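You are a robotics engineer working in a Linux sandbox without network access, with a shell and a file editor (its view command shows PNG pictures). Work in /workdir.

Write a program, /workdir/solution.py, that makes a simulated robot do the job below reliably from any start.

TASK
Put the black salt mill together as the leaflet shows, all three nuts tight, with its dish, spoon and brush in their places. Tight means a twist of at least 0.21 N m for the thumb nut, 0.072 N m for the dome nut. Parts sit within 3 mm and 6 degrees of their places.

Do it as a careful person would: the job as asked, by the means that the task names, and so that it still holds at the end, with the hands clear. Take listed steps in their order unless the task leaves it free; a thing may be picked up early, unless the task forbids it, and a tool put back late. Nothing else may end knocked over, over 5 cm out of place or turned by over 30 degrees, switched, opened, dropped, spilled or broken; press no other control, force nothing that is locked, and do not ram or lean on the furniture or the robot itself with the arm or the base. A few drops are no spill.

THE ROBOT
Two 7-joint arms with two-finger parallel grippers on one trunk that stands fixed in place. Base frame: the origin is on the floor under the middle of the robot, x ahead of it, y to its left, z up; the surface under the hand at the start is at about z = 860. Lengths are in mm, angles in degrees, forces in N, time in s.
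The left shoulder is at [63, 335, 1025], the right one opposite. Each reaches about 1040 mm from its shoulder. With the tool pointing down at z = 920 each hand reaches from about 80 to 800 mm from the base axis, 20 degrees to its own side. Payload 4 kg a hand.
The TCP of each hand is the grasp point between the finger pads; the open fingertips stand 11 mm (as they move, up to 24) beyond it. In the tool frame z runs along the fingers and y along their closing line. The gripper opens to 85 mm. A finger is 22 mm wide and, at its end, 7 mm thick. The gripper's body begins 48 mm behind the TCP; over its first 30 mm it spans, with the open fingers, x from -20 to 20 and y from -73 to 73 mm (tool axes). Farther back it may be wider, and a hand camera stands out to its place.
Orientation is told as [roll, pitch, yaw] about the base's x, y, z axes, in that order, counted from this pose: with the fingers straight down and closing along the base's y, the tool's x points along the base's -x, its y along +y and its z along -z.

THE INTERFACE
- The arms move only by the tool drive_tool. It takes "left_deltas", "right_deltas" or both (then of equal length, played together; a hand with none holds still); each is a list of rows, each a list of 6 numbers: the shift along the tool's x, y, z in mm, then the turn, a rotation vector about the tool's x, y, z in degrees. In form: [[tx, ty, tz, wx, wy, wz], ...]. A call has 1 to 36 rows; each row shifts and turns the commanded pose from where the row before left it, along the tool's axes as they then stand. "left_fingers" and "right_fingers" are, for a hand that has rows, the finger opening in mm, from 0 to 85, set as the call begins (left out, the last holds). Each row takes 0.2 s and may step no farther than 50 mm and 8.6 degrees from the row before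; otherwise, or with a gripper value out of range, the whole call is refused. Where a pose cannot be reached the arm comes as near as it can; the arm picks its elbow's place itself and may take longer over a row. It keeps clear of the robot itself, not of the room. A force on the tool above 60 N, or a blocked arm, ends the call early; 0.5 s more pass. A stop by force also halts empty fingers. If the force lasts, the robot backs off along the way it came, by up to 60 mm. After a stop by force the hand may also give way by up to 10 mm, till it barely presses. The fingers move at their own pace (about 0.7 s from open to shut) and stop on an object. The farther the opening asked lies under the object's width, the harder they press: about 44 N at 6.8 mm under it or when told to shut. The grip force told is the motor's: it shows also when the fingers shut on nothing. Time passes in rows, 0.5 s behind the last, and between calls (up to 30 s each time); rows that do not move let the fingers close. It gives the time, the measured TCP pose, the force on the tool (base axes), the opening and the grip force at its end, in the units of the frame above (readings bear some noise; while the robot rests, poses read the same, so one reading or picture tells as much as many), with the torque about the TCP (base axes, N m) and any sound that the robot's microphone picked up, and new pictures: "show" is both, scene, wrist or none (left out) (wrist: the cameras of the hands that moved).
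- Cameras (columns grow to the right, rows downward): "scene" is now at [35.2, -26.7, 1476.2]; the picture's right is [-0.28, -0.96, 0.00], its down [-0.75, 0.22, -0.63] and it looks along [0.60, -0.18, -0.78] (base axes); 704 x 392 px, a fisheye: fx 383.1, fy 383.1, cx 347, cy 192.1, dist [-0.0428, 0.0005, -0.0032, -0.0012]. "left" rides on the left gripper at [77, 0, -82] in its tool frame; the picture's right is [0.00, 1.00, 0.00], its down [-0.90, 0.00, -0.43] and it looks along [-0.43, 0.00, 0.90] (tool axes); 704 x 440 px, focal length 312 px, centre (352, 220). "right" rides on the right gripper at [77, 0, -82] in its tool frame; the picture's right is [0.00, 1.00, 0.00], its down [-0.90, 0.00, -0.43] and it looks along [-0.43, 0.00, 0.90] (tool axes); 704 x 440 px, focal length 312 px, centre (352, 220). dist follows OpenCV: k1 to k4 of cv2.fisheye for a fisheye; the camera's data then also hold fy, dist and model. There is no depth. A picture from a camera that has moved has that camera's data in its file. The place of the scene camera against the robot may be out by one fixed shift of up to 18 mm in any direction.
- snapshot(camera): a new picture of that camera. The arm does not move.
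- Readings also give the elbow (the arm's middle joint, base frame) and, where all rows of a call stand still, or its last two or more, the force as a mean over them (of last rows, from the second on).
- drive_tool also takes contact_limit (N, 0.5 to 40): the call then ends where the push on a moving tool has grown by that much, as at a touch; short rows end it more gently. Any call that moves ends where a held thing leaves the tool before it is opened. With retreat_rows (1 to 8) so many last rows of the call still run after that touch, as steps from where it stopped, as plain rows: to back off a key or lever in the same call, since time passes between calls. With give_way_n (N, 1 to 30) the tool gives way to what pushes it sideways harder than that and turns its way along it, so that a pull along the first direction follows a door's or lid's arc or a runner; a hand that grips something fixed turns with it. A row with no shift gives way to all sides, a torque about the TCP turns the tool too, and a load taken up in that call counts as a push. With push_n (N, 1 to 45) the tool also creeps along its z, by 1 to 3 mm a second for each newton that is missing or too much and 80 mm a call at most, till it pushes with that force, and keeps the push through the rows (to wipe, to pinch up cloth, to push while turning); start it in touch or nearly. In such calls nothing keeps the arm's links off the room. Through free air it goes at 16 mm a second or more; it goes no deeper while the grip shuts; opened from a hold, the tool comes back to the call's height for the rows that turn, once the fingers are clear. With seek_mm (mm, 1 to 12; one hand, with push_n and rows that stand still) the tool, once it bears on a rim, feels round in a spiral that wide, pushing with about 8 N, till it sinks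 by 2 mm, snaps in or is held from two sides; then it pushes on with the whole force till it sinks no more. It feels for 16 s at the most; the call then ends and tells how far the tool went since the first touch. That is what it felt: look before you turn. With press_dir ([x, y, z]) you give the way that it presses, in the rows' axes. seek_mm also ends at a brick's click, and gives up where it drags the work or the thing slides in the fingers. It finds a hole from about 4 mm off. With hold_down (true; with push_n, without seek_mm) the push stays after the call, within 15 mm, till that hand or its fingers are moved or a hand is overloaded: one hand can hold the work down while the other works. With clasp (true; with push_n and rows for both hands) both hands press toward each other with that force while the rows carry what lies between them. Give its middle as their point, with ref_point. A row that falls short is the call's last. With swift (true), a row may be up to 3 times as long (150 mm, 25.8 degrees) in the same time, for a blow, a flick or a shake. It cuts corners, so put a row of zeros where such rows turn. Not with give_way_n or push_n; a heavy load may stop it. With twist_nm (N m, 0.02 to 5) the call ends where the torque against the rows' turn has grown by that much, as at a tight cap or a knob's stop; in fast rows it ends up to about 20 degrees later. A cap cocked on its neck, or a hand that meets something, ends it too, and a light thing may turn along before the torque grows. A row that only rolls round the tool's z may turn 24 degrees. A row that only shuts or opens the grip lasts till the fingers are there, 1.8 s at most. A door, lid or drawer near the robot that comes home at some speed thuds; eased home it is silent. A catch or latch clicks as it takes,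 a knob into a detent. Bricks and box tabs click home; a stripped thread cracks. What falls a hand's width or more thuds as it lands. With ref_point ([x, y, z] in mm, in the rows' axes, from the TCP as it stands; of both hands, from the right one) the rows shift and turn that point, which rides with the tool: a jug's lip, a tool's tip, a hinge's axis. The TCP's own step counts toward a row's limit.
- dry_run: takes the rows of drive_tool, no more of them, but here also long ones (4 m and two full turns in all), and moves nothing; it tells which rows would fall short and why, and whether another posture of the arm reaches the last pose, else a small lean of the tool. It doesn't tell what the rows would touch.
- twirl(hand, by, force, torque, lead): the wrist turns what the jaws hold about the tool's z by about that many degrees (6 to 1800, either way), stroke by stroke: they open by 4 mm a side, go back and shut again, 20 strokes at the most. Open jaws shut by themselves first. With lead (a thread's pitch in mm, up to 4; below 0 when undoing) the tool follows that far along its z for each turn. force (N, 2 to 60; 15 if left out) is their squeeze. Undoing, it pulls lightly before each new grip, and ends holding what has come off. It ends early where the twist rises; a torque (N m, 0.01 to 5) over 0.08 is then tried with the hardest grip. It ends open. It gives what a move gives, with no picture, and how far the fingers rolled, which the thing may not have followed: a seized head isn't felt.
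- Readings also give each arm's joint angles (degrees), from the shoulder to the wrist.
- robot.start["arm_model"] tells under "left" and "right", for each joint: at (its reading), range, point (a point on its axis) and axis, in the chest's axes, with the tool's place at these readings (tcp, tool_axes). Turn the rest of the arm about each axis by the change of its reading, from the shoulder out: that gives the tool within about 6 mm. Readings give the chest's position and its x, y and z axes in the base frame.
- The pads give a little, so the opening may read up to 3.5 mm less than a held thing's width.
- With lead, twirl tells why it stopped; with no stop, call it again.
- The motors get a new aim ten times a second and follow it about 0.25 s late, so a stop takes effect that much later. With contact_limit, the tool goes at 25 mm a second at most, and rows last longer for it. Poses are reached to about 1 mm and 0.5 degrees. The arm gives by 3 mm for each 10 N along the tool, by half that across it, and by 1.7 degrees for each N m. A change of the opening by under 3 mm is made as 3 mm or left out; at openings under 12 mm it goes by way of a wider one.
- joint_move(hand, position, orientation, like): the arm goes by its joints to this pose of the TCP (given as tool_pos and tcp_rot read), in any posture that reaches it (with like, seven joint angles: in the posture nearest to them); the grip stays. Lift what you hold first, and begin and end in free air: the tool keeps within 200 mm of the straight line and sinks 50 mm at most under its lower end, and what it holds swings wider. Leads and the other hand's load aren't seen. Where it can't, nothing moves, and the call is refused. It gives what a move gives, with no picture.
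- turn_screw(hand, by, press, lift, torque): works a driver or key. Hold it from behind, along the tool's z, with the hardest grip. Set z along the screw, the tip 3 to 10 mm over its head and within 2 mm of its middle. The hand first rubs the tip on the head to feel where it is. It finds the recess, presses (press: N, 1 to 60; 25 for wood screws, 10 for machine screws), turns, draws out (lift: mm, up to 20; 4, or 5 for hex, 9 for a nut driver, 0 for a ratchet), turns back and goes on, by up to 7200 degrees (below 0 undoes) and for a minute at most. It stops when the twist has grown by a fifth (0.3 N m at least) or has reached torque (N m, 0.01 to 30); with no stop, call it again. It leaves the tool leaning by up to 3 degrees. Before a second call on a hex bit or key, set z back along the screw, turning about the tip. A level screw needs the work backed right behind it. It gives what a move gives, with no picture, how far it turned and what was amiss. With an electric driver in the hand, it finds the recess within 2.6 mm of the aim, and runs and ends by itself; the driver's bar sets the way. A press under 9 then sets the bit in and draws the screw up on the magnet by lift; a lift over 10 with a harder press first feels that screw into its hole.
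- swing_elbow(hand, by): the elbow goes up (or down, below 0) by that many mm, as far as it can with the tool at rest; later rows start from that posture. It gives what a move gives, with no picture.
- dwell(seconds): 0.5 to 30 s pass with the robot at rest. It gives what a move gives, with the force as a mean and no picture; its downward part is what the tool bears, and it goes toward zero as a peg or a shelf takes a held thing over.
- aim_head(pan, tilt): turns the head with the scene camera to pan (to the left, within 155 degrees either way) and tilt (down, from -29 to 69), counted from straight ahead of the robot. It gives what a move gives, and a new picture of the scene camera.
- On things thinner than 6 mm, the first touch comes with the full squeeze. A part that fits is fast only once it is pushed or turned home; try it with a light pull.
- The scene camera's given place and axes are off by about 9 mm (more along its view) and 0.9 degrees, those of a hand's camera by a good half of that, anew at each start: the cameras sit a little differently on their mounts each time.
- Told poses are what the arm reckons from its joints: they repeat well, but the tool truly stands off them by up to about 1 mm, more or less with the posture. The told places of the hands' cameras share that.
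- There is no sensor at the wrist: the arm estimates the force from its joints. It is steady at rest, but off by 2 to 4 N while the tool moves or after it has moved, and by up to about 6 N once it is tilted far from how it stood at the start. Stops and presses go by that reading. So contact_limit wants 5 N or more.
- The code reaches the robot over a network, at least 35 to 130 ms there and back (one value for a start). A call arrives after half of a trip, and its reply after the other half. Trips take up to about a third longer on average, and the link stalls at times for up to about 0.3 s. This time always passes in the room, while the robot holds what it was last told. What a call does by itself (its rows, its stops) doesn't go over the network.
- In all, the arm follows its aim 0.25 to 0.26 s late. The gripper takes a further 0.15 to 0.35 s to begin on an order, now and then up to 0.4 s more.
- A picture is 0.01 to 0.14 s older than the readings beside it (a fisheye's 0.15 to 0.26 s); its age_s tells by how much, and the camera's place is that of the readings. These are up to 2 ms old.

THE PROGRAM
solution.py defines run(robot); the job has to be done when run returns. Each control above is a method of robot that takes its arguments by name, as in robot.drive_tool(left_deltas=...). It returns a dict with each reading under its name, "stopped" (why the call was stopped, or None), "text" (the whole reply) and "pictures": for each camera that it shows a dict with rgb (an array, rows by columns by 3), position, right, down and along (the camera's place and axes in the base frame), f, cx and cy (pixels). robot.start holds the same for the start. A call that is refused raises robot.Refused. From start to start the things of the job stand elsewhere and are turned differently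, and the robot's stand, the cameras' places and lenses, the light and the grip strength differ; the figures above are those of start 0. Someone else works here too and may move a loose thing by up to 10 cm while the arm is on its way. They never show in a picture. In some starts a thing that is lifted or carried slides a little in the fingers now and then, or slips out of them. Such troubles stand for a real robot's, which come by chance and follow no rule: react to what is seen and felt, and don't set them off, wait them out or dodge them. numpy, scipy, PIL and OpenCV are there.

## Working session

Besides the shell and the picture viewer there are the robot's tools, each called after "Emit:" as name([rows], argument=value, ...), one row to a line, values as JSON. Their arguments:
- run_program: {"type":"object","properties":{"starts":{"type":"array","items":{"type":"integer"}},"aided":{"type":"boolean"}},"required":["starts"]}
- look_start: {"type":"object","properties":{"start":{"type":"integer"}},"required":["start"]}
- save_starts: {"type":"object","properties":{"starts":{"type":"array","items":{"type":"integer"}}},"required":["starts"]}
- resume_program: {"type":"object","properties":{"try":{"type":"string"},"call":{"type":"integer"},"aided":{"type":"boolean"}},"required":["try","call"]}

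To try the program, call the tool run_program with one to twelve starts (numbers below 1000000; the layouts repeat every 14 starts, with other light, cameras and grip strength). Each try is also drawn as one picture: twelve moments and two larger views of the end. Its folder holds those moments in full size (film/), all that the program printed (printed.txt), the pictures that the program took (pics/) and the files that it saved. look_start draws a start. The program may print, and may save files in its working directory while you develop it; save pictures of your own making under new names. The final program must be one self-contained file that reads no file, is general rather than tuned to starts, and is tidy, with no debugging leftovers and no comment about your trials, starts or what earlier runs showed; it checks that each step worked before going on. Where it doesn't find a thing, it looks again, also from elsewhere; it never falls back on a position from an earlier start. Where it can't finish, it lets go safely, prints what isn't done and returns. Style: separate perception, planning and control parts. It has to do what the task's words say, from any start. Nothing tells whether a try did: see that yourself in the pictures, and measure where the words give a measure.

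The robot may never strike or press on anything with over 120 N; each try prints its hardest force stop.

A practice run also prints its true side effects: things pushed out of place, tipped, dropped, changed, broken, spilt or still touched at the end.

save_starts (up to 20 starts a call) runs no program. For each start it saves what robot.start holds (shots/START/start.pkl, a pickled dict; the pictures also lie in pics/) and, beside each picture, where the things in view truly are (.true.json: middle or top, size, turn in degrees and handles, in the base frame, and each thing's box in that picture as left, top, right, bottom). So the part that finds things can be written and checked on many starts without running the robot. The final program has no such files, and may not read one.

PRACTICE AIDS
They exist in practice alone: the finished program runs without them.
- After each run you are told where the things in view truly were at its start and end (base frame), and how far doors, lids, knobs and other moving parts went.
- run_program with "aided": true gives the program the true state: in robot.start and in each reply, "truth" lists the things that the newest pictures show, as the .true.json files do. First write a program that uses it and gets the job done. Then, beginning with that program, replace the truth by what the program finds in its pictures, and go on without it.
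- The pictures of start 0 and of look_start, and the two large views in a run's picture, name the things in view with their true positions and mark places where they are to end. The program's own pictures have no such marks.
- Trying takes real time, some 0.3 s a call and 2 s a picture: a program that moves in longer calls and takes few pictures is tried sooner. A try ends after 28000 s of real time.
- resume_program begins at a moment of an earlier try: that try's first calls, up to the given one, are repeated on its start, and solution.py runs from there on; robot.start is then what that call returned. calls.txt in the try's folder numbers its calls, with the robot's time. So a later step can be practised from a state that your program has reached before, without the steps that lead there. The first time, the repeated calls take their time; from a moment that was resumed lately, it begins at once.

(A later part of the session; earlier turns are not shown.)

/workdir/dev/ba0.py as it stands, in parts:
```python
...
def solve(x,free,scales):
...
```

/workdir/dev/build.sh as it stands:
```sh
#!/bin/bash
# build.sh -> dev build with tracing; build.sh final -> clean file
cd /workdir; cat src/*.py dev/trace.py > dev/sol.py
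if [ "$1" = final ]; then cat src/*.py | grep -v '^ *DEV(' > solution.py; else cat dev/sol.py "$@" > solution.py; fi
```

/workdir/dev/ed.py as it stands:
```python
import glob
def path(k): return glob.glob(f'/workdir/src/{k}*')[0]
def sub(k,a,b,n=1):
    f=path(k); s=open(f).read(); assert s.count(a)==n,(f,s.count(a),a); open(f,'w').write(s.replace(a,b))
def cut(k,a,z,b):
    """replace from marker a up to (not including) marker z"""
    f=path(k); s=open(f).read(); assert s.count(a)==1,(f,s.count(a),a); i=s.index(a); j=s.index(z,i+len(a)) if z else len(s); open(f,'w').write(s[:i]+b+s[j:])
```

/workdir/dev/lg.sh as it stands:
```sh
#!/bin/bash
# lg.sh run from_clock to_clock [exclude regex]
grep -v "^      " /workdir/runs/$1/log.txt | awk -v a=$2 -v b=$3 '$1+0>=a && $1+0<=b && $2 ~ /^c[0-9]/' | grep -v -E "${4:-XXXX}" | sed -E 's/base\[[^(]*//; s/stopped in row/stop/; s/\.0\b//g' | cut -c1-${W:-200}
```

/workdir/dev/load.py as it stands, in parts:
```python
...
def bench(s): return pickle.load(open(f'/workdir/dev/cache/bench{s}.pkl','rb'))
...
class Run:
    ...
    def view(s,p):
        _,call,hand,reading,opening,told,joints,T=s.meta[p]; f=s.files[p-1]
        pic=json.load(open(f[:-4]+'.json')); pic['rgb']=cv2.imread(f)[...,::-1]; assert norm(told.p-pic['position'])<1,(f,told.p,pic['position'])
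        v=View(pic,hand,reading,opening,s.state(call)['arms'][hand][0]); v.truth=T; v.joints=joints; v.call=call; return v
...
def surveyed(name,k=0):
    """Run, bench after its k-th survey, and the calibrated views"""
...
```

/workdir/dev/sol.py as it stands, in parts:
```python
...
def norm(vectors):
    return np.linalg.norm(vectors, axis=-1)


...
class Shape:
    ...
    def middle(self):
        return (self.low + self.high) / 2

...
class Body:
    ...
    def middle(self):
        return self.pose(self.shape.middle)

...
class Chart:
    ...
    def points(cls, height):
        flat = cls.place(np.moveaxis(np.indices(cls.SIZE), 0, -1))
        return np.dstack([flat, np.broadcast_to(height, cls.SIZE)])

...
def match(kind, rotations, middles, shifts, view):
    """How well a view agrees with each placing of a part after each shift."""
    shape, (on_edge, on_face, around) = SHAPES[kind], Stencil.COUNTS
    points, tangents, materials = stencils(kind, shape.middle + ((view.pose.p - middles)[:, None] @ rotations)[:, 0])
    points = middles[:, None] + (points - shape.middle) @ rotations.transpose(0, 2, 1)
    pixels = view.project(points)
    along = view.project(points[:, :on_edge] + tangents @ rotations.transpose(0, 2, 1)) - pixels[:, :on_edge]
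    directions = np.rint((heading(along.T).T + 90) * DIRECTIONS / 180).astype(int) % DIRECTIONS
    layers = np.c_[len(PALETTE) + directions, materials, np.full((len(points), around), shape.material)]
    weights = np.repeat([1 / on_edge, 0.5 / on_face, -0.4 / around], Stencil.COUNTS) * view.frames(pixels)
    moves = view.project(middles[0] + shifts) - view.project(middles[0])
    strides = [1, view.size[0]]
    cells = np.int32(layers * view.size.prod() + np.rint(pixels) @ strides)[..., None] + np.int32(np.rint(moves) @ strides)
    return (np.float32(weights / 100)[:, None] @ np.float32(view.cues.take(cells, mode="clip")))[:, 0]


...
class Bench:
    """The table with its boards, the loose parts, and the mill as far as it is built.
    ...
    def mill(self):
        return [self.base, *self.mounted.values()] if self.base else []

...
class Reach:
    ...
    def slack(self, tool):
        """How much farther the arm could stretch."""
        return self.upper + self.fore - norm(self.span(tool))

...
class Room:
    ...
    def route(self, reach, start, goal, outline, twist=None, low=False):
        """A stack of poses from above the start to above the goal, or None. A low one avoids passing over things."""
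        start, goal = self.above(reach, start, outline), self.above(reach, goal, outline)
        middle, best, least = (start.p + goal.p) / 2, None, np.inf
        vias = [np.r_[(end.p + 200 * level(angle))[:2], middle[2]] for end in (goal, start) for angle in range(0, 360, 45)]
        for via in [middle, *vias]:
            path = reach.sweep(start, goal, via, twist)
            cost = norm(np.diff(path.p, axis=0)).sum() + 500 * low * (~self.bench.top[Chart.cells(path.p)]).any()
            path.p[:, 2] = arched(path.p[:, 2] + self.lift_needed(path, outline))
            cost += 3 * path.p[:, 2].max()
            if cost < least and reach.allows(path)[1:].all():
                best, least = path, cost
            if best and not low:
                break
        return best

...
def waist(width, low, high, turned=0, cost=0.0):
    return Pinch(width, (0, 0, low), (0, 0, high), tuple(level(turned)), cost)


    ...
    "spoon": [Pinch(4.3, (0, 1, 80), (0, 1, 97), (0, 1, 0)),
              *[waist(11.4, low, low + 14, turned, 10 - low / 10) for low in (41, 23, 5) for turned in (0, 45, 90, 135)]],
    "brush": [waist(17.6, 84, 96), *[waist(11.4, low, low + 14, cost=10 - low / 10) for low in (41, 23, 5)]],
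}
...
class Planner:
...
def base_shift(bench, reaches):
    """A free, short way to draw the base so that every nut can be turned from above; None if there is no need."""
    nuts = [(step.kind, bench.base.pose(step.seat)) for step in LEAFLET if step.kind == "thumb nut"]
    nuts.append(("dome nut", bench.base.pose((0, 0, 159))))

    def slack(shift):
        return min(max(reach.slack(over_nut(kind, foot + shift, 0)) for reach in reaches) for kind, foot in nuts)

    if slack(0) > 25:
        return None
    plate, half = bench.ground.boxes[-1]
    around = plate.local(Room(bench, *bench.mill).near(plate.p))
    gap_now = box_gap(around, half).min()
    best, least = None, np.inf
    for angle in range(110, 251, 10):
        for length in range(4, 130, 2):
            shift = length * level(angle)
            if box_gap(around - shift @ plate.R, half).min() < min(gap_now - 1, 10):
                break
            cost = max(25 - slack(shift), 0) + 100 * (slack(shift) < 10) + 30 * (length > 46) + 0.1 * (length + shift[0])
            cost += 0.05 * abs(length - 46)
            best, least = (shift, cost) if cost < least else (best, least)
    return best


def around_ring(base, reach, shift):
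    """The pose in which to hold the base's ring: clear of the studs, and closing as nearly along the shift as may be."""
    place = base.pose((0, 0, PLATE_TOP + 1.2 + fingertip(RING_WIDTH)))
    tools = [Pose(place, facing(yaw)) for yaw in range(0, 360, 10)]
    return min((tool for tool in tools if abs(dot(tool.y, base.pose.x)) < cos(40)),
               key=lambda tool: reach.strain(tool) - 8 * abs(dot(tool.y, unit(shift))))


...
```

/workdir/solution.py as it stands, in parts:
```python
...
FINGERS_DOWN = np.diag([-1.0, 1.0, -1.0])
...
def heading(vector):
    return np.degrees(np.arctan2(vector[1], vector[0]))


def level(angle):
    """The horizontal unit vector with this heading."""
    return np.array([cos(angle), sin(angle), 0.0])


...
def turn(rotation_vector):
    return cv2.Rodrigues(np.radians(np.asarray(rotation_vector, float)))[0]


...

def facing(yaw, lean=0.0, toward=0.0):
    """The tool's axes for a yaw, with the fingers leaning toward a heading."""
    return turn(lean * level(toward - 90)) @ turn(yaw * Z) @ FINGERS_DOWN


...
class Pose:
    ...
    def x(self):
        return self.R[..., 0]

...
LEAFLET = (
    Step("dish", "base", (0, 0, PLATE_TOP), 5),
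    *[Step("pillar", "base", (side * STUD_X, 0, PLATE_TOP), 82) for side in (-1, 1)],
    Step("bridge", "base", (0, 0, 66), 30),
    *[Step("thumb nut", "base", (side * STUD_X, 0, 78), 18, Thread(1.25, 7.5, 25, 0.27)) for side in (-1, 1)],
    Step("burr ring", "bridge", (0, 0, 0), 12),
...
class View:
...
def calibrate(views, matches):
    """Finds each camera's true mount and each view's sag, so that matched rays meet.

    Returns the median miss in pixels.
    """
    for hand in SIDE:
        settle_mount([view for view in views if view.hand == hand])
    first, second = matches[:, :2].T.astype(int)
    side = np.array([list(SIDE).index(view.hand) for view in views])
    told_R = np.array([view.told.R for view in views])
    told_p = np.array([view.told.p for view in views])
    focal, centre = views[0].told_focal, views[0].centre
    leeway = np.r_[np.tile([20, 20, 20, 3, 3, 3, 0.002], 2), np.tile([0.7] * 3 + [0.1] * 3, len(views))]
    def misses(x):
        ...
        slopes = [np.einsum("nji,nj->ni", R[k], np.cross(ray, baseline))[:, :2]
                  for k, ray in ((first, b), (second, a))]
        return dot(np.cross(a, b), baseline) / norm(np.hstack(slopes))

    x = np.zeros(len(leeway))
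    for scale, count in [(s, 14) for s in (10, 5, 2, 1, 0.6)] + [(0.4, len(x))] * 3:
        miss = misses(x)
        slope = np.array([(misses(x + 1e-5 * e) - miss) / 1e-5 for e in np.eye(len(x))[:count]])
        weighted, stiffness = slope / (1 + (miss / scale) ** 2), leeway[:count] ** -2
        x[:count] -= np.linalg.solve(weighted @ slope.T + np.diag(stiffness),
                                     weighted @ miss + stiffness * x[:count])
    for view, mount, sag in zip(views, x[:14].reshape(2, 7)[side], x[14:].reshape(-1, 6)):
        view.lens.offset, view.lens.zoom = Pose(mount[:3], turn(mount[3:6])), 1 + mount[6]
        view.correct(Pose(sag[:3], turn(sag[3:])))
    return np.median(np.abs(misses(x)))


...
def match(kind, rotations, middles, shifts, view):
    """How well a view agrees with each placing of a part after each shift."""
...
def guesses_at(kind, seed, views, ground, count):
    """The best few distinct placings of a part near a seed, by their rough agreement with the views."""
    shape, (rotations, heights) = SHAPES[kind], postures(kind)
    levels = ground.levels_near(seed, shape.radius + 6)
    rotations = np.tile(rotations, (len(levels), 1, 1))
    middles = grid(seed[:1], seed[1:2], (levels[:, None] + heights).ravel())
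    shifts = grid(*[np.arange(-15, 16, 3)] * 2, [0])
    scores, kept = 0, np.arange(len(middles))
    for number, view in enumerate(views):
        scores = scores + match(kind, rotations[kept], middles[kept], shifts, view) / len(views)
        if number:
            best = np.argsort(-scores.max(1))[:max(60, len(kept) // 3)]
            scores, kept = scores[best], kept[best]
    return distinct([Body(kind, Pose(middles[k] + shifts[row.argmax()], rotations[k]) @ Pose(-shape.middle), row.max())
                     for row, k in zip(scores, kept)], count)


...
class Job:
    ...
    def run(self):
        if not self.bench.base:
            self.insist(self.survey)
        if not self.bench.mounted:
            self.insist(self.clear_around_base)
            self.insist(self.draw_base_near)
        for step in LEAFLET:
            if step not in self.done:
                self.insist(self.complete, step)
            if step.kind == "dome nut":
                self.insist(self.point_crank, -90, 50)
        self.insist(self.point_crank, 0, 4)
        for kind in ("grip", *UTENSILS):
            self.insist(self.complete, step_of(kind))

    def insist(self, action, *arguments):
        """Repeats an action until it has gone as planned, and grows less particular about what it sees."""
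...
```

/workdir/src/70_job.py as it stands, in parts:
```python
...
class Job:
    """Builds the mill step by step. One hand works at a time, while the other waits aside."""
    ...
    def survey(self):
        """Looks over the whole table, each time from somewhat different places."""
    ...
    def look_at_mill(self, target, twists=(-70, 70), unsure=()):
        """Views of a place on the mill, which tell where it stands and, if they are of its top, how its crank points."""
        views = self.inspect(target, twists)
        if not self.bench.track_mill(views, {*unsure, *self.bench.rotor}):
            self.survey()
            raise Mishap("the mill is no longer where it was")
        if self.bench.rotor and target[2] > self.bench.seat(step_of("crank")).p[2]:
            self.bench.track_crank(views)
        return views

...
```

```bash
cd /workdir/dev && export OMP_NUM_THREADS=1 OPENBLAS_NUM_THREADS=1 && grep -n "facing(" ../src/*.py | cut -c1-150; python3 - <<'E'
from ed import *
sub('10','''def facing(yaw, lean=0.0, toward=0.0):
    """The tool's axes for a yaw, with the fingers leaning toward a heading."""
    return turn(lean * level(toward - 90)) @ turn(yaw * Z) @ FINGERS_DOWN''','''def facing(yaw, lean=0.0):
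    """The tool's axes for a yaw, with the fingers leaning ahead."""
    return turn(-lean * Y) @ turn(yaw * Z) @ FINGERS_DOWN''')
sub('30','''    """Finds each camera's true mount and each view's sag, so that matched rays meet.

    Returns the median miss in pixels.
    """''','''    """Finds each camera's true mount and each view's sag, so that matched rays meet."""''')
sub('30','''    return np.median(np.abs(misses(x)))
''','')
sub('30','''        weighted, stiffness = slope / (1 + (miss / scale) ** 2), leeway[:count] ** -2
        x[:count] -= np.linalg.solve(weighted @ slope.T + np.diag(stiffness),
                                     weighted @ miss + stiffness * x[:count])''','''        weighted, prior = slope / (1 + (miss / scale) ** 2), leeway[:count] ** -2
        x[:count] -= np.linalg.solve(weighted @ slope.T + np.diag(prior), weighted @ miss + prior * x[:count])''')
sub('38','''        scores = scores + match(kind, rotations[kept], middles[kept], shifts, view) / len(views)
''','''        batches = np.array_split(kept, len(kept) // 200 + 1)
        scores = scores + np.vstack([match(kind, rotations[k], middles[k], shifts, view) for k in batches]) / len(views)
''')
cut('70','''        if not self.bench.base:
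            self.insist(self.survey)''','''            if step.kind == "dome nut":''','''        for preparation in (self.survey, self.clear_around_base, self.draw_base_near):
            self.insist(preparation)
        for step in LEAFLET:
            self.insist(self.complete, step)
''')
E
cat > lint.py <<'E'
import ast,re,sys,builtins
src=open('/workdir/solution.py').read(); tree=ast.parse(src)
for i,l in enumerate(src.split('\n'),1):
    if len(l)>120: print('long',i,len(l),l.strip()[:60])
    if l.rstrip()!=l: print('trail',i)
words=re.findall(r'[A-Za-z_]\w*',re.sub(r'"""(.|\n)*?"""|#.*','',src))
from collections import Counter; C=Counter(words)
for n in ast.walk(tree):
    if isinstance(n,(ast.FunctionDef,ast.ClassDef)) and C[n.name]<2 and not n.name.startswith('__'): print('unused def',n.name)
    if isinstance(n,ast.Attribute) and isinstance(n.ctx,ast.Store) and not any(isinstance(m,ast.Attribute) and m.attr==n.attr and isinstance(m.ctx,ast.Load) for m in ast.walk(tree)): print('unread attr',n.attr,n.lineno)
    if isinstance(n,ast.FunctionDef):
        loads={m.id for m in ast.walk(n) if isinstance(m,ast.Name) and isinstance(m.ctx,ast.Load)}
        st={m.id for m in ast.walk(n) if isinstance(m,ast.Name) and isinstance(m.ctx,ast.Store)}|{a.arg for a in ast.walk(n.args) if isinstance(a,ast.arg)}
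        for v in st-loads-{'_','self','cls'}: print('unused var',n.name,v)
for n in tree.body:
    for m in ast.walk(n) if isinstance(n,(ast.Assign,ast.Import,ast.ImportFrom)) else ():
        k=m.id if isinstance(m,ast.Name) and isinstance(m.ctx,ast.Store) else (m.asname or m.name) if isinstance(m,ast.alias) else None
        if k and C[k]<2: print('unused global',k)
import symtable
top=symtable.symtable(src,'s','exec'); G={s.get_name() for s in top.get_symbols() if s.is_assigned() or s.is_imported() or s.is_namespace()}|set(dir(builtins))
def walk(t):
    for s in t.get_symbols():
        if s.is_global() and s.get_name() not in G: print('undefined',t.get_name(),s.get_name())
    for c in t.get_children(): walk(c)
walk(top); print(len(src.split('\n')),'lines')
E
./build.sh final; python3 lint.py
```

```text
../src/10_geometry.py:64:def facing(yaw, lean=0.0, toward=0.0):
../src/40_reach.py:144:        axes = facing(reach.yaw_for(target, twist)) @ turn(-12 * Y)
../src/40_reach.py:172:    return [Pose((x - abs(offset), side * (y + offset), table + 225), facing(side * yaw, lean))
../src/40_reach.py:177:    return Pose((400, side * 560, table + 270), facing(side * 170))
../src/44_grasp.py:308:        turns = np.array([facing(yaw) @ turn(lean * Y) for yaw in range(0, 360, 15) for lean in range(-60, 61, 10)])
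../src/46_nuts.py:8:    return Pose(foot + (max(pinch.start[2], 2.5) + fingertip(pinch.width)) * Z, facing(yaw))
../src/46_nuts.py:43:    tools = [Pose(place, facing(yaw)) for yaw in range(0, 360, 10)]
../src/46_nuts.py:56:        axes = turn((azimuth + 180) * Z) @ turn(-lean * Y) @ facing(180 + roll)
long 1124 123 cells = np.int32(layers * view.size.prod() + np.rint(pixels)
long 1633 123 vias = [np.r_[(end.p + 200 * level(angle))[:2], middle[2]] f
long 1721 122 *[waist(11.4, low, low + 14, turned, 10 - low / 10) for low 
long 2046 121 cost = max(25 - slack(shift), 0) + 100 * (slack(shift) < 10)
long 2053 121 """The pose in which to hold the base's ring: clear of the s
long 2428 121 """Views of a place on the mill, which tell where it stands 
unread attr weights 856
unread attr slopes 860
unread attr weights 852
unread attr offsets 861
unread attr strengths 861
2733 lines
```

```bash
cd /workdir/dev && export OMP_NUM_THREADS=1 OPENBLAS_NUM_THREADS=1 && tail -qn1 ../runs/019*/log.txt; python3 - <<'E'
from ed import *
sub('38','''    cells = np.int32(layers * view.size.prod() + np.rint(pixels) @ strides)[..., None] + np.int32(np.rint(moves) @ strides)
''','''    cells = np.int32(layers * view.size.prod() + np.rint(pixels) @ strides)
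    cells = cells[..., None] + np.int32(np.rint(moves) @ strides)
''')
sub('40','''        vias = [np.r_[(end.p + 200 * level(angle))[:2], middle[2]] for end in (goal, start) for angle in range(0, 360, 45)]
''','''        vias = [np.r_[(end.p + 200 * level(angle))[:2], middle[2]]
                for end in (goal, start) for angle in range(0, 360, 45)]
''')
sub('44','''              *[waist(11.4, low, low + 14, turned, 10 - low / 10) for low in (41, 23, 5) for turned in (0, 45, 90, 135)]],
''','''              *[waist(11.4, low, low + 14, turned, 10 - low / 10)
                for low in (41, 23, 5) for turned in (0, 45, 90, 135)]],
''')
sub('46','''            cost = max(25 - slack(shift), 0) + 100 * (slack(shift) < 10) + 30 * (length > 46) + 0.1 * (length + shift[0])
            cost += 0.05 * abs(length - 46)
''','''            cost = max(25 - slack(shift), 0) + 100 * (slack(shift) < 10)
            cost += 30 * (length > 46) + 0.05 * abs(length - 46) + 0.1 * (length + shift[0])
''')
sub('46','''"""The pose in which to hold the base's ring: clear of the studs, and closing as nearly along the shift as may be."""''','''"""The pose in which to hold the base's ring: clear of the studs, and closing about along the shift."""''')
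sub('70','''"""Views of a place on the mill, which tell where it stands and, if they are of its top, how its crank points."""''','''"""Views of a place on the mill. They tell where it stands and, if of its top, how its crank points."""''')
E
cat >> trace.py <<'E'
_jrun=Job.run
def _jrun2(self):
    if self.bench.base:
        skip={*self.done}; insist=self.insist
        def insist2(action,*a):
            if action==self.survey or action in(self.clear_around_base,self.draw_base_near) and self.bench.mounted: return
            if action==self.complete and a[0] in skip: return skip.discard(a[0])
            return insist(action,*a)
        Job.insist=lambda s,*a:insist2(*a)
    _jrun(self)
Job.run=_jrun2
E
./build.sh final; python3 lint.py; ./build.sh; cat > t34.py <<'E'
from load import *
import resource
r,B,V=surveyed(sys.argv[1]); N=Bench(); t0=time.time(); N.survey(V)
print(time.time()-t0,resource.getrusage(0).ru_maxrss//1024,N.missing,[(b.kind[:4],round(b.score,2),round(min(norm(b.middle-o.middle) for o in B.loose),1)) for b in N.loose])
E
python3 t34.py 019_start26 & python3 t34.py 017_start29; wait
```

```text
2307 c1148 p246 END real 3961.5 148.4 783
2325 c1241 p277 END real 3757.5 186.6 687
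2790 c1704 p390 END real 3395.8 322.1 694
2129 c1037 p220 END real 3850.1 164.1 698
2810 c1441 p313 END real 4715.7 192.1 686
unread attr weights 856
unread attr slopes 860
unread attr weights 852
unread attr offsets 861
unread attr strengths 861
2736 lines
51.42982292175293 469 [] [('brid', np.float64(1.0), np.float64(0.0)), ('cove', np.float64(0.84), np.float64(0.0)), ('dish', np.float64(0.73), np.float64(0.0)), ('hopp', np.float64(0.56), np.float64(0.0)), ('pill', np.float64(1.02), np.float64(0.0)), ('pill', np.float64(0.85), np.float64(0.0)), ('grip', np.float64(0.91), np.float64(0.0)), ('burr', np.float64(0.73), np.float64(0.0)), ('cran', np.float64(0.74), np.float64(0.0)), ('spoo', np.float64(0.79), np.float64(0.1)), ('brus', np.float64(0.68), np.float64(0.1)), ('shaf', np.float64(0.49), np.float64(0.1)), ('thum', np.float64(0.68), np.float64(0.0)), ('thum', np.float64(0.66), np.float64(0.0)), ('spac', np.float64(0.74), np.float64(0.0)), ('dome', np.float64(0.81), np.float64(0.0))]
60.46641182899475 467 [] [('brid', np.float64(0.87), np.float64(0.1)), ('cove', np.float64(0.85), np.float64(0.2)), ('dish', np.float64(0.73), np.float64(0.1)), ('hopp', np.float64(0.59), np.float64(0.1)), ('pill', np.float64(0.98), np.float64(0.1)), ('pill', np.float64(0.86), np.float64(0.0)), ('grip', np.float64(0.98), np.float64(0.1)), ('burr', np.float64(0.66), np.float64(0.1)), ('cran', np.float64(0.77), np.float64(0.1)), ('spoo', np.float64(0.8), np.float64(0.1)), ('brus', np.float64(0.69), np.float64(0.1)), ('shaf', np.float64(0.54), np.float64(0.1)), ('thum', np.float64(0.77), np.float64(0.1)), ('spac', np.float64(0.72), np.float64(0.1)), ('dome', np.float64(0.92), np.float64(0.1)), ('thum', np.float64(0.42), np.float64(143.8))]
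```

```bash
cd /workdir; dev/build.sh; (nohup sh -c 'for i in $(seq 1 500); do free -m | awk "/Mem/{print \$3,\$7}"; sleep 15; done' > /tmp/mem.txt 2>&1 &)
```

```text
(no output)
```

Emit:
run_program(starts=[28,43,36,38,41,34,40,35], aided=true)

```text
start 28: the program ran to its end; ended at 2296 s after 1143 calls; force stops 0; side effects: none; picture: runs/020_start28/film.png
truly, at the start (base frame, mm): mill base middle [627.0, -95.0, 908.0], turned -74.0 degrees; small glass dish middle [588.0, 97.0, 895.0], turned 85.0 degrees; wooden pillar middle [465.0, 194.0, 904.0], turned -103.0 degrees; wooden pillar middle [438.0, 266.0, 904.0], turned 3.0 degrees; wooden bridge middle [695.0, 158.0, 884.0], turned 102.0 degrees; burr ring middle [785.0, -408.0, 878.0], turned -92.0 degrees; burr shaft middle [726.0, -453.0, 913.0], turned -80.0 degrees; glass hopper middle [616.0, -229.0, 885.0], turned 8.0 degrees; hopper cover middle [520.0, -524.0, 886.0], turned 36.0 degrees; spacer ring middle [512.0, -458.0, 883.0], turned 93.0 degrees; iron crank middle [481.0, -310.0, 892.0], turned -103.0 degrees; wooden grip middle [684.0, -375.0, 894.0], turned 74.0 degrees; salt spoon middle [595.0, 269.0, 917.0], turned -80.0 degrees; burr brush middle [606.0, 205.0, 913.0], turned -80.0 degrees; thumb nut middle [673.0, 287.0, 885.0], turned -152.0 degrees; thumb nut middle [550.0, 307.0, 872.0], turned 10.0 degrees
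truly, at the end (base frame, mm): mill base middle [627.0, -95.0, 908.0], turned -74.0 degrees; small glass dish middle [619.0, -97.0, 892.0], turned 112.0 degrees; wooden pillar middle [599.0, -32.0, 900.0], turned -132.0 degrees; wooden pillar middle [637.0, -162.0, 900.0], turned -2.0 degrees; wooden bridge middle [619.0, -98.0, 932.0], turned 106.0 degrees; burr ring middle [619.0, -97.0, 937.0], turned -178.0 degrees; glass hopper middle [619.0, -98.0, 961.0], turned 41.0 degrees; hopper cover middle [619.0, -98.0, 985.0], turned 7.0 degrees; iron crank middle [626.0, -124.0, 1019.0], turned -75.0 degrees; wooden grip middle [635.0, -153.0, 1031.0], turned -89.0 degrees; salt spoon middle [658.0, -40.0, 927.0], turned -74.0 degrees; burr brush middle [683.0, -126.0, 923.0], turned -15.0 degrees; thumb nut middle [600.0, -32.0, 945.0], turned 3.0 degrees; thumb nut middle [637.0, -163.0, 945.0], turned -51.0 degrees; dome nut middle [619.0, -98.0, 1025.0], turned -170.0 degrees; mill burr board middle [620.0, -402.0, 869.0], turned -80.0 degrees
The mill is put together.

start 43: the program ran to its end; ended at 2468 s after 1295 calls; force stops 0; side effects: none; picture: runs/020_start43/film.png
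truly, at the start (base frame, mm): mill base middle [615.0, -24.0, 908.0], turned 104.0 degrees; small glass dish middle [439.0, 132.0, 895.0], turned -29.0 degrees; wooden pillar middle [566.0, 399.0, 871.0], turned -180.0 degrees; wooden pillar middle [528.0, 219.0, 904.0], turned 25.0 degrees; wooden bridge middle [696.0, 226.0, 884.0], turned -95.0 degrees; burr ring middle [673.0, -406.0, 878.0], turned -123.0 degrees; burr shaft middle [685.0, -340.0, 913.0], turned -88.0 degrees; glass hopper middle [591.0, -282.0, 901.0], turned -88.0 degrees; hopper cover middle [443.0, -176.0, 886.0], turned -19.0 degrees; spacer ring middle [588.0, -225.0, 883.0], turned 147.0 degrees; iron crank middle [520.0, -250.0, 892.0], turned -79.0 degrees; wooden grip middle [660.0, -262.0, 894.0], turned -43.0 degrees; salt spoon middle [627.0, 318.0, 917.0], turned -95.0 degrees; burr brush middle [621.0, 253.0, 913.0], turned -95.0 degrees; thumb nut middle [436.0, 338.0, 875.0], turned 81.0 degrees; thumb nut middle [575.0, 204.0, 885.0], turned 82.0 degrees
truly, at the end (base frame, mm): mill base middle [590.0, -26.0, 908.0], turned 101.0 degrees; small glass dish middle [599.0, -25.0, 892.0], turned 38.0 degrees; wooden pillar middle [585.0, 43.0, 900.0], turned -93.0 degrees; wooden bridge middle [599.0, -24.0, 932.0], turned 101.0 degrees; burr ring middle [600.0, -24.0, 937.0], turned 76.0 degrees; burr shaft middle [600.0, -25.0, 978.0], turned -84.0 degrees; glass hopper middle [600.0, -25.0, 961.0], turned -98.0 degrees; hopper cover middle [600.0, -24.0, 985.0], turned -98.0 degrees; spacer ring middle [600.0, -24.0, 999.0], turned 151.0 degrees; iron crank middle [595.0, 2.0, 1019.0], turned 101.0 degrees; wooden grip middle [590.0, 32.0, 1031.0], turned -96.0 degrees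; salt spoon middle [555.0, -79.0, 927.0], turned 102.0 degrees; burr brush middle [537.0, 9.0, 923.0], turned 180.0 degrees; thumb nut middle [585.0, 42.0, 945.0], turned -28.0 degrees; thumb nut middle [612.0, -91.0, 945.0], turned -5.0 degrees; dome nut middle [600.0, -25.0, 1025.0], turned 20.0 degrees
Trying again: the mill is no longer where it was.
Trying again: the thumb nut slipped out of the fingers.
Trying again: the thumb nut is no longer where it was.
The mill is put together.

start 36: the program ran to its end; ended at 2451 s after 1263 calls; force stops 0; side effects: none; picture: runs/020_start36/film.png
truly, at the start (base frame, mm): mill base middle [608.0, 45.0, 908.0], turned -176.0 degrees; small glass dish middle [581.0, 297.0, 895.0], turned -168.0 degrees; wooden pillar middle [485.0, 305.0, 904.0], turned -21.0 degrees; wooden pillar middle [546.0, 404.0, 904.0], turned -131.0 degrees; wooden bridge middle [702.0, 300.0, 884.0], turned -92.0 degrees; burr ring middle [648.0, -160.0, 888.0], turned -86.0 degrees; burr shaft middle [679.0, -282.0, 913.0], turned -88.0 degrees; glass hopper middle [470.0, -214.0, 901.0], turned 84.0 degrees; hopper cover middle [541.0, -149.0, 886.0], turned -77.0 degrees; spacer ring middle [721.0, -204.0, 883.0], turned -59.0 degrees; iron crank middle [543.0, -298.0, 892.0], turned 154.0 degrees; wooden grip middle [533.0, -243.0, 894.0], turned -179.0 degrees; salt spoon middle [615.0, 472.0, 917.0], turned -90.0 degrees; burr brush middle [615.0, 407.0, 913.0], turned -90.0 degrees; thumb nut middle [505.0, 542.0, 867.0], turned -165.0 degrees; thumb nut middle [429.0, 306.0, 874.0], turned 155.0 degrees
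truly, at the end (base frame, mm): mill base middle [574.0, 51.0, 908.0], turned -177.0 degrees; small glass dish middle [574.0, 60.0, 892.0], turned -142.0 degrees; wooden pillar middle [505.0, 56.0, 900.0], turned -44.0 degrees; wooden pillar middle [642.0, 64.0, 900.0], turned -170.0 degrees; wooden bridge middle [574.0, 61.0, 932.0], turned 3.0 degrees; burr ring middle [574.0, 61.0, 937.0], turned -86.0 degrees; burr shaft middle [575.0, 60.0, 978.0], turned -3.0 degrees; glass hopper middle [575.0, 61.0, 961.0], turned 104.0 degrees; hopper cover middle [575.0, 60.0, 985.0], turned -85.0 degrees; spacer ring middle [575.0, 60.0, 999.0], turned -44.0 degrees; iron crank middle [547.0, 59.0, 1019.0], turned -178.0 degrees; wooden grip middle [517.0, 58.0, 1031.0], turned -159.0 degrees; salt spoon middle [621.0, 9.0, 927.0], turned -177.0 degrees; burr brush middle [531.0, 4.0, 923.0], turned 141.0 degrees; thumb nut middle [505.0, 57.0, 945.0], turned 30.0 degrees; thumb nut middle [641.0, 64.0, 945.0], turned 49.0 degrees
Trying again: the mill is no longer where it was.
Trying again: the left hand finds no way there.
Trying again: the crank is no longer where it was.
The mill is put together.

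start 38: the program ran to its end; ended at 2162 s after 1064 calls; force stops 0; side effects: none; picture: runs/020_start38/film.png
truly, at the start (base frame, mm): mill base middle [624.0, -59.0, 908.0], turned -44.0 degrees; small glass dish middle [623.0, 146.0, 895.0], turned 108.0 degrees; wooden pillar middle [511.0, 204.0, 904.0], turned 107.0 degrees; wooden pillar middle [481.0, 285.0, 904.0], turned -98.0 degrees; wooden bridge middle [722.0, 258.0, 884.0], turned -89.0 degrees; burr ring middle [794.0, -255.0, 888.0], turned 13.0 degrees; burr shaft middle [765.0, -424.0, 913.0], turned -96.0 degrees; glass hopper middle [693.0, -344.0, 901.0], turned -94.0 degrees; hopper cover middle [770.0, -349.0, 886.0], turned 100.0 degrees; spacer ring middle [585.0, -380.0, 883.0], turned -169.0 degrees; iron crank middle [502.0, -310.0, 868.0], turned 93.0 degrees; wooden grip middle [581.0, -419.0, 894.0], turned -26.0 degrees; salt spoon middle [642.0, 341.0, 917.0], turned -89.0 degrees; burr brush middle [644.0, 276.0, 913.0], turned -89.0 degrees; thumb nut middle [659.0, 221.0, 885.0], turned -148.0 degrees; thumb nut middle [486.0, 347.0, 885.0], turned -36.0 degrees
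truly, at the end (base frame, mm): mill base middle [624.0, -59.0, 908.0], turned -44.0 degrees; small glass dish middle [618.0, -66.0, 892.0], turned 41.0 degrees; wooden pillar middle [568.0, -18.0, 900.0], turned 140.0 degrees; wooden pillar middle [666.0, -113.0, 900.0], turned -84.0 degrees; wooden bridge middle [617.0, -66.0, 932.0], turned 136.0 degrees; burr ring middle [617.0, -67.0, 937.0], turned 45.0 degrees; glass hopper middle [617.0, -67.0, 961.0], turned -29.0 degrees; hopper cover middle [617.0, -67.0, 985.0], turned -166.0 degrees; spacer ring middle [617.0, -68.0, 999.0], turned -133.0 degrees; iron crank middle [637.0, -86.0, 1019.0], turned -43.0 degrees; wooden grip middle [659.0, -107.0, 1031.0], turned 162.0 degrees; salt spoon middle [622.0, 4.0, 927.0], turned -43.0 degrees; burr brush middle [687.0, -57.0, 923.0], turned -178.0 degrees; thumb nut middle [568.0, -19.0, 945.0], turned -63.0 degrees; thumb nut middle [667.0, -113.0, 945.0], turned -134.0 degrees; dome nut middle [617.0, -67.0, 1025.0], turned 142.0 degrees
Trying again: the thumb nut is no longer where it was.
The mill is put together.

start 41: the program ran to its end; ended at 2469 s after 1271 calls; force stops 0; side effects: none; picture: runs/020_start41/film.png
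truly, at the start (base frame, mm): mill base middle [641.0, 8.0, 908.0], turned -119.0 degrees; small glass dish middle [658.0, 203.0, 895.0], turned -92.0 degrees; wooden pillar middle [586.0, 283.0, 904.0], turned -89.0 degrees; wooden pillar middle [504.0, 363.0, 904.0], turned 140.0 degrees; wooden bridge middle [769.0, 396.0, 883.0], turned 68.0 degrees; burr ring middle [790.0, -209.0, 888.0], turned 179.0 degrees; burr shaft middle [708.0, -476.0, 870.0], turned -2.0 degrees; glass hopper middle [834.0, -106.0, 885.0], turned 178.0 degrees; hopper cover middle [596.0, -305.0, 886.0], turned 161.0 degrees; spacer ring middle [768.0, -302.0, 883.0], turned 43.0 degrees; iron crank middle [645.0, -197.0, 892.0], turned -177.0 degrees; salt spoon middle [673.0, 357.0, 917.0], turned -92.0 degrees; burr brush middle [671.0, 292.0, 913.0], turned -92.0 degrees; thumb nut middle [606.0, 434.0, 867.0], turned 165.0 degrees; thumb nut middle [539.0, 271.0, 885.0], turned -81.0 degrees; dome nut middle [660.0, -448.0, 871.0], turned 10.0 degrees
truly, at the end (base frame, mm): mill base middle [601.0, 10.0, 908.0], turned -122.0 degrees; small glass dish middle [594.0, 15.0, 892.0], turned -168.0 degrees; wooden pillar middle [559.0, -43.0, 900.0], turned -51.0 degrees; wooden pillar middle [630.0, 72.0, 900.0], turned 58.0 degrees; wooden bridge middle [594.0, 14.0, 932.0], turned 58.0 degrees; burr ring middle [593.0, 13.0, 937.0], turned 133.0 degrees; glass hopper middle [594.0, 14.0, 961.0], turned -159.0 degrees; hopper cover middle [593.0, 13.0, 985.0], turned -105.0 degrees; spacer ring middle [593.0, 13.0, 999.0], turned 44.0 degrees; iron crank middle [566.0, 18.0, 1019.0], turned 170.0 degrees; wooden grip middle [537.0, 23.0, 1031.0], turned -97.0 degrees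; salt spoon middle [673.0, 358.0, 917.0], turned -92.0 degrees; burr brush middle [671.0, 293.0, 913.0], turned -92.0 degrees; thumb nut middle [558.0, -43.0, 945.0], turned -66.0 degrees; thumb nut middle [629.0, 73.0, 945.0], turned -91.0 degrees; dome nut middle [593.0, 13.0, 1025.0], turned -30.0 degrees
Trying again: the pillar slipped out of the fingers.
Trying again: the hopper slipped out of the fingers.
Trying again: the dome nut slipped out of the fingers.
Trying again: the right hand did not get there: out of reach.
Trying again: the right hand did not get there: out of reach.
Trying again: the right hand did not get there: out of reach.
Trying again: the right hand did not get there: out of reach.
Trying again: the right hand did not get there: out of reach.
Trying again: the right hand did not get there: out of reach.
Trying again: the right hand did not get there: out of reach.
Giving up: too many tries.
Not done: dome nut, spoon, brush.

start 34: the program ran to its end; ended at 2130 s after 1033 calls; force stops 0; side effects: none; picture: runs/020_start34/film.png
truly, at the start (base frame, mm): mill base middle [554.0, -103.0, 908.0], turned -99.0 degrees; small glass dish middle [448.0, 259.0, 896.0], turned -21.0 degrees; wooden pillar middle [554.0, 243.0, 904.0], turned 155.0 degrees; wooden pillar middle [456.0, 168.0, 904.0], turned 75.0 degrees; wooden bridge middle [687.0, 126.0, 884.0], turned 93.0 degrees; burr ring middle [721.0, -364.0, 888.0], turned -61.0 degrees; burr shaft middle [645.0, -189.0, 870.0], turned -179.0 degrees; glass hopper middle [476.0, -486.0, 901.0], turned 82.0 degrees; hopper cover middle [747.0, -447.0, 886.0], turned -64.0 degrees; spacer ring middle [578.0, -434.0, 883.0], turned 127.0 degrees; iron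 crank middle [591.0, -320.0, 892.0], turned 63.0 degrees; wooden grip middle [610.0, -478.0, 894.0], turned 86.0 degrees; salt spoon middle [620.0, 301.0, 917.0], turned -95.0 degrees; burr brush middle [615.0, 236.0, 913.0], turned -95.0 degrees; thumb nut middle [494.0, 344.0, 885.0], turned 9.0 degrees; thumb nut middle [701.0, 291.0, 885.0], turned 155.0 degrees
truly, at the end (base frame, mm): mill base middle [554.0, -103.0, 908.0], turned -99.0 degrees; small glass dish middle [545.0, -102.0, 892.0], turned -95.0 degrees; wooden pillar middle [557.0, -34.0, 900.0], turned 92.0 degrees; wooden pillar middle [534.0, -168.0, 900.0], turned 43.0 degrees; wooden bridge middle [546.0, -100.0, 932.0], turned 80.0 degrees; burr ring middle [546.0, -101.0, 937.0], turned -62.0 degrees; glass hopper middle [545.0, -100.0, 961.0], turned 174.0 degrees; hopper cover middle [546.0, -101.0, 985.0], turned -48.0 degrees; spacer ring middle [546.0, -101.0, 999.0], turned 160.0 degrees; iron crank middle [541.0, -128.0, 1019.0], turned -99.0 degrees; wooden grip middle [537.0, -157.0, 1031.0], turned 71.0 degrees; salt spoon middle [606.0, -66.0, 927.0], turned -99.0 degrees; burr brush middle [591.0, -155.0, 923.0], turned -117.0 degrees; thumb nut middle [534.0, -168.0, 945.0], turned -49.0 degrees; thumb nut middle [556.0, -34.0, 945.0], turned 17.0 degrees; dome nut middle [546.0, -101.0, 1025.0], turned -118.0 degrees
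The mill is put together.

start 40: the program ran to its end; ended at 2416 s after 1288 calls; force stops 0; side effects: none; picture: runs/020_start40/film.png
truly, at the start (base frame, mm): mill base middle [564.0, 83.0, 908.0], turned 174.0 degrees; small glass dish middle [436.0, 476.0, 890.0], turned -3.0 degrees; wooden pillar middle [559.0, 189.0, 871.0], turned -176.0 degrees; wooden pillar middle [481.0, 364.0, 904.0], turned -153.0 degrees; wooden bridge middle [687.0, 371.0, 884.0], turned -83.0 degrees; burr ring middle [766.0, -219.0, 888.0], turned 146.0 degrees; burr shaft middle [730.0, -308.0, 913.0], turned -85.0 degrees; glass hopper middle [457.0, -146.0, 891.0], turned -150.0 degrees; hopper cover middle [537.0, -287.0, 886.0], turned -4.0 degrees; spacer ring middle [670.0, -192.0, 883.0], turned 113.0 degrees; iron crank middle [630.0, -154.0, 892.0], turned -5.0 degrees; wooden grip middle [528.0, -204.0, 894.0], turned 93.0 degrees; salt spoon middle [599.0, 447.0, 917.0], turned -83.0 degrees; burr brush middle [607.0, 382.0, 913.0], turned -83.0 degrees; thumb nut middle [436.0, 250.0, 872.0], turned -110.0 degrees; thumb nut middle [423.0, 355.0, 872.0], turned 18.0 degrees
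truly, at the end (base frame, mm): mill base middle [564.0, 83.0, 908.0], turned 174.0 degrees; small glass dish middle [565.0, 93.0, 892.0], turned -85.0 degrees; wooden pillar middle [632.0, 84.0, 900.0], turned 93.0 degrees; wooden pillar middle [497.0, 99.0, 900.0], turned 103.0 degrees; wooden bridge middle [565.0, 91.0, 932.0], turned -7.0 degrees; burr ring middle [565.0, 91.0, 937.0], turned 116.0 degrees; burr shaft middle [565.0, 90.0, 978.0], turned -13.0 degrees; glass hopper middle [565.0, 91.0, 961.0], turned -23.0 degrees; hopper cover middle [565.0, 91.0, 985.0], turned -30.0 degrees; spacer ring middle [565.0, 91.0, 999.0], turned -156.0 degrees; iron crank middle [538.0, 94.0, 1019.0], turned 172.0 degrees; wooden grip middle [508.0, 98.0, 1031.0], turned -24.0 degrees; salt spoon middle [603.0, 33.0, 927.0], turned 173.0 degrees; burr brush middle [513.0, 44.0, 923.0], turned 162.0 degrees; thumb nut middle [497.0, 99.0, 945.0], turned 122.0 degrees; thumb nut middle [632.0, 84.0, 945.0], turned 40.0 degrees
Trying again: the pillar slipped out of the fingers.
Trying again: the pillar slipped out of the fingers.
Trying again: the thumb nut slipped out of the fingers.
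The mill is put together.

start 35: the program ran to its end; ended at 2415 s after 1234 calls; force stops 0; side effects: none; picture: runs/020_start35/film.png
truly, at the start (base frame, mm): mill base middle [565.0, -88.0, 908.0], turned 54.0 degrees; small glass dish middle [554.0, 107.0, 895.0], turned -98.0 degrees; wooden pillar middle [431.0, 317.0, 904.0], turned 112.0 degrees; wooden pillar middle [682.0, 53.0, 871.0], turned 174.0 degrees; wooden bridge middle [683.0, 205.0, 884.0], turned -90.0 degrees; burr ring middle [714.0, -314.0, 888.0], turned 32.0 degrees; burr shaft middle [605.0, -581.0, 870.0], turned -7.0 degrees; glass hopper middle [486.0, -268.0, 901.0], turned -140.0 degrees; hopper cover middle [596.0, -367.0, 886.0], turned -95.0 degrees; iron crank middle [756.0, -424.0, 885.0], turned 137.0 degrees; wooden grip middle [659.0, -205.0, 876.0], turned 70.0 degrees; salt spoon middle [605.0, 289.0, 917.0], turned -90.0 degrees; burr brush middle [605.0, 224.0, 913.0], turned -90.0 degrees; thumb nut middle [557.0, 272.0, 885.0], turned -153.0 degrees; thumb nut middle [560.0, 217.0, 885.0], turned 90.0 degrees
truly, at the end (base frame, mm): mill base middle [565.0, -88.0, 908.0], turned 54.0 degrees; small glass dish middle [572.0, -94.0, 892.0], turned 172.0 degrees; wooden pillar middle [532.0, -149.0, 900.0], turned 78.0 degrees; wooden bridge middle [572.0, -94.0, 932.0], turned -126.0 degrees; burr ring middle [573.0, -94.0, 937.0], turned 43.0 degrees; glass hopper middle [572.0, -93.0, 961.0], turned -38.0 degrees; hopper cover middle [572.0, -94.0, 985.0], turned 176.0 degrees; spacer ring middle [573.0, -94.0, 999.0], turned 20.0 degrees; iron crank middle [589.0, -72.0, 1019.0], turned 55.0 degrees; wooden grip middle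 [605.0, -47.0, 1031.0], turned -28.0 degrees; salt spoon middle [501.0, -97.0, 927.0], turned 54.0 degrees; burr brush middle [555.0, -25.0, 923.0], turned -131.0 degrees; thumb nut middle [532.0, -148.0, 945.0], turned 129.0 degrees; thumb nut middle [612.0, -39.0, 945.0], turned -13.0 degrees; dome nut middle [573.0, -94.0, 1025.0], turned 92.0 degrees; mill burr board middle [594.0, -371.0, 869.0], turned -96.0 degrees
The mill is put together.
```

```bash
cd /workdir; sort -n /tmp/mem.txt | tail -1; pkill -f "seq 1 500"; tail -qn1 runs/020*/log.txt | cut -c1-60; t=$(grep "DONE grip" runs/020_start41/log.txt | cut -d' ' -f1); W=210 dev/lg.sh 020_start41 $t 2400 | tail -n +8 | head -70
```

```text
2584 1402
2296 c1143 p244 END real 3561.9 134.4 469
2130 c1033 p223 END real 3391.3 126.4 469
2415 c1234 p265 END real 3991.9 145.9 463
2451 c1263 p273 END real 3642.6 168.3 485
2162 c1064 p229 END real 3385.2 131.8 464
2416 c1288 p284 END real 3764.0 144.7 462
2469 c1271 p270 END real 3619.8 129.0 466
2468 c1295 p281 END real 3974.0 181.1 485
2050 c1119 p247   pre [-0.03 -0.12 -0] 0.71 0.5
2054 c1122 p247   gripped 21.3 21.4 | off[-0.17 -0.2 0.46] F[-1.3 2.2 2.7] w21.3 
2054 c1123 p248   taken hold-plan[0.88 -0.15 -0.25] [-0.13 -1.8 -0.28]
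2063 c1128 p249   slide 0.76 0.77 -0.25 False
2069 c1130 p249   set down [0.2 -0.12 1.5] | off[0.38 -0.16 0.01] F[1.9 0.4 0.8] w21.3 stop 7 (right hand
2089 c1145 p252   recognise dome nut[648 -438.7 869.3] t0 s0.52 (true d[1 1 1] t0)
2089 c1145 p252 LOCATE dome nut dome nut[648.2 -438.1 869.1] t0 s0.00 (true d[1 0 1] t0) dome nut[648 -438.7 869.3] t0 s0.52 (true d[1 1 1] t0)
2089 c1146 p252 PLAN dome nut right w21.4 g3 | [646 -439 886] l5 w[59 1 9] o16 c0.3 | [592 12 1041] l5 w[89 -1 -14] o16 c1.2 ->tilt0
2096 c1150 p253   pre [-0.02 -0.17 -0] 0.46 0.52
2099 c1152 p254   pre [0.31 -0.35 -0] 0.46 0.52
2104 c1155 p254   gripped 21.9 21.4 | off[0.29 0.09 0.22] F[0.1 1.3 3.4] w21.9 
2104 c1156 p255   taken hold-plan[-0.17 -0.1 -0.08] [0.1 0.33 0.01]
2111 c1160 p255   SOUND [heard: thud]
2111 c1160 p255 MISHAP the dome nut slipped out of the fingers
2130 c1176 p259 SEARCH [620.9 -206.7 1006.4] dome nut[625.4 -243.4 887.3] t0 s0.84 (true d[1 1 1] t0)
2145 c1188 p262   recognise dome nut[625.4 -243.3 887.5] t0 s0.85 (true d[1 1 0] t0)
2145 c1188 p262 LOCATE dome nut dome nut[625.4 -243.4 887.3] t0 s0.84 (true d[1 1 1] t0) dome nut[625.4 -243.3 887.5] t0 s0.85 (true d[1 1 0] t0)
2145 c1189 p262 PLAN dome nut right w21.4 g3 | [624 -242 904] l5 w[62 -4 -55] o16 c0.3 | [592 12 1041] l5 w[89 -1 -14] o16 c1.2 ->tilt0
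2150 c1193 p263   pre [0.25 -0.39 0] 0.81 0.85
2152 c1195 p264   pre [-0.05 -0.32 0] 0.79 0.85
2157 c1198 p264   gripped 21.6 21.4 | off[0.11 -0.02 -0.09] F[-1.5 1.7 1.2] w21.6 
2157 c1199 p265   taken hold-plan[-0.04 -0.04 -0.21] [0.07 -0.03 0.01]
2165 c1204 p266   slide 0.52 0.52 -0.1 False
2165 c1204 p266   mill 0.52 [0.52 -0.29 0]
2165 c1204 p266   hover (true d[-0 1 0] t0 y-122) | off[0.23 0.1 -0.1] F[0.8 0.3 0.4] w21.6 
2167 c1206 p267   slide 0.55 0.54 -0.29 False
2167 c1206 p267   mill 0.5 [-0.04 0 0]
2167 c1206 p267   hover (true d[-0 1 0] t0 y-122) | off[0.05 -0.36 0.02] F[2.2 2.5 -0.1] w21.6 
2170 c1208 p267   down 0.74 [0.04 -0.02 4.7] | off[-0.23 -0.26 0] F[1.4 3 0.6] w21.6 stop 8 (right hand
2184 c1219 p269   mill 0.47 [-0.16 0.19 -0]
2184 c1219 p269   over 0.65 [0.06 0.23 4.9] 1.6 [0 -0.05 -0.31]
2196 c1225 p269   block [536.2 45.4 1019.7] [0.85 -0.49 -0.17] [0.15 -0.09 0.98] | off[-0.1 0.04 0.01] F[-2.3 0.9 0.3] w0 
2204 c1229 p270   mill 0.56 [1.6 1.1 0]
2269 c1231 p270   twirl 1800 0.11 [594.8 13.5 1044.9] 890 | off[0 0 0] F[0 1.7 0.9] w32.7 
2342 c1233 p270   twirl 1800 0.11 [593 14.7 1043.8] 900 | off[0 0 0] F[-0.2 1.6 0.3] w33.9 
2394 c1235 p270   twirl 1800 0.11 [594.3 12.8 1043.4] 415 | off[0 0 0] F[-0.9 2.3 2.3] w33.6 the twist at the wrist rose 
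```

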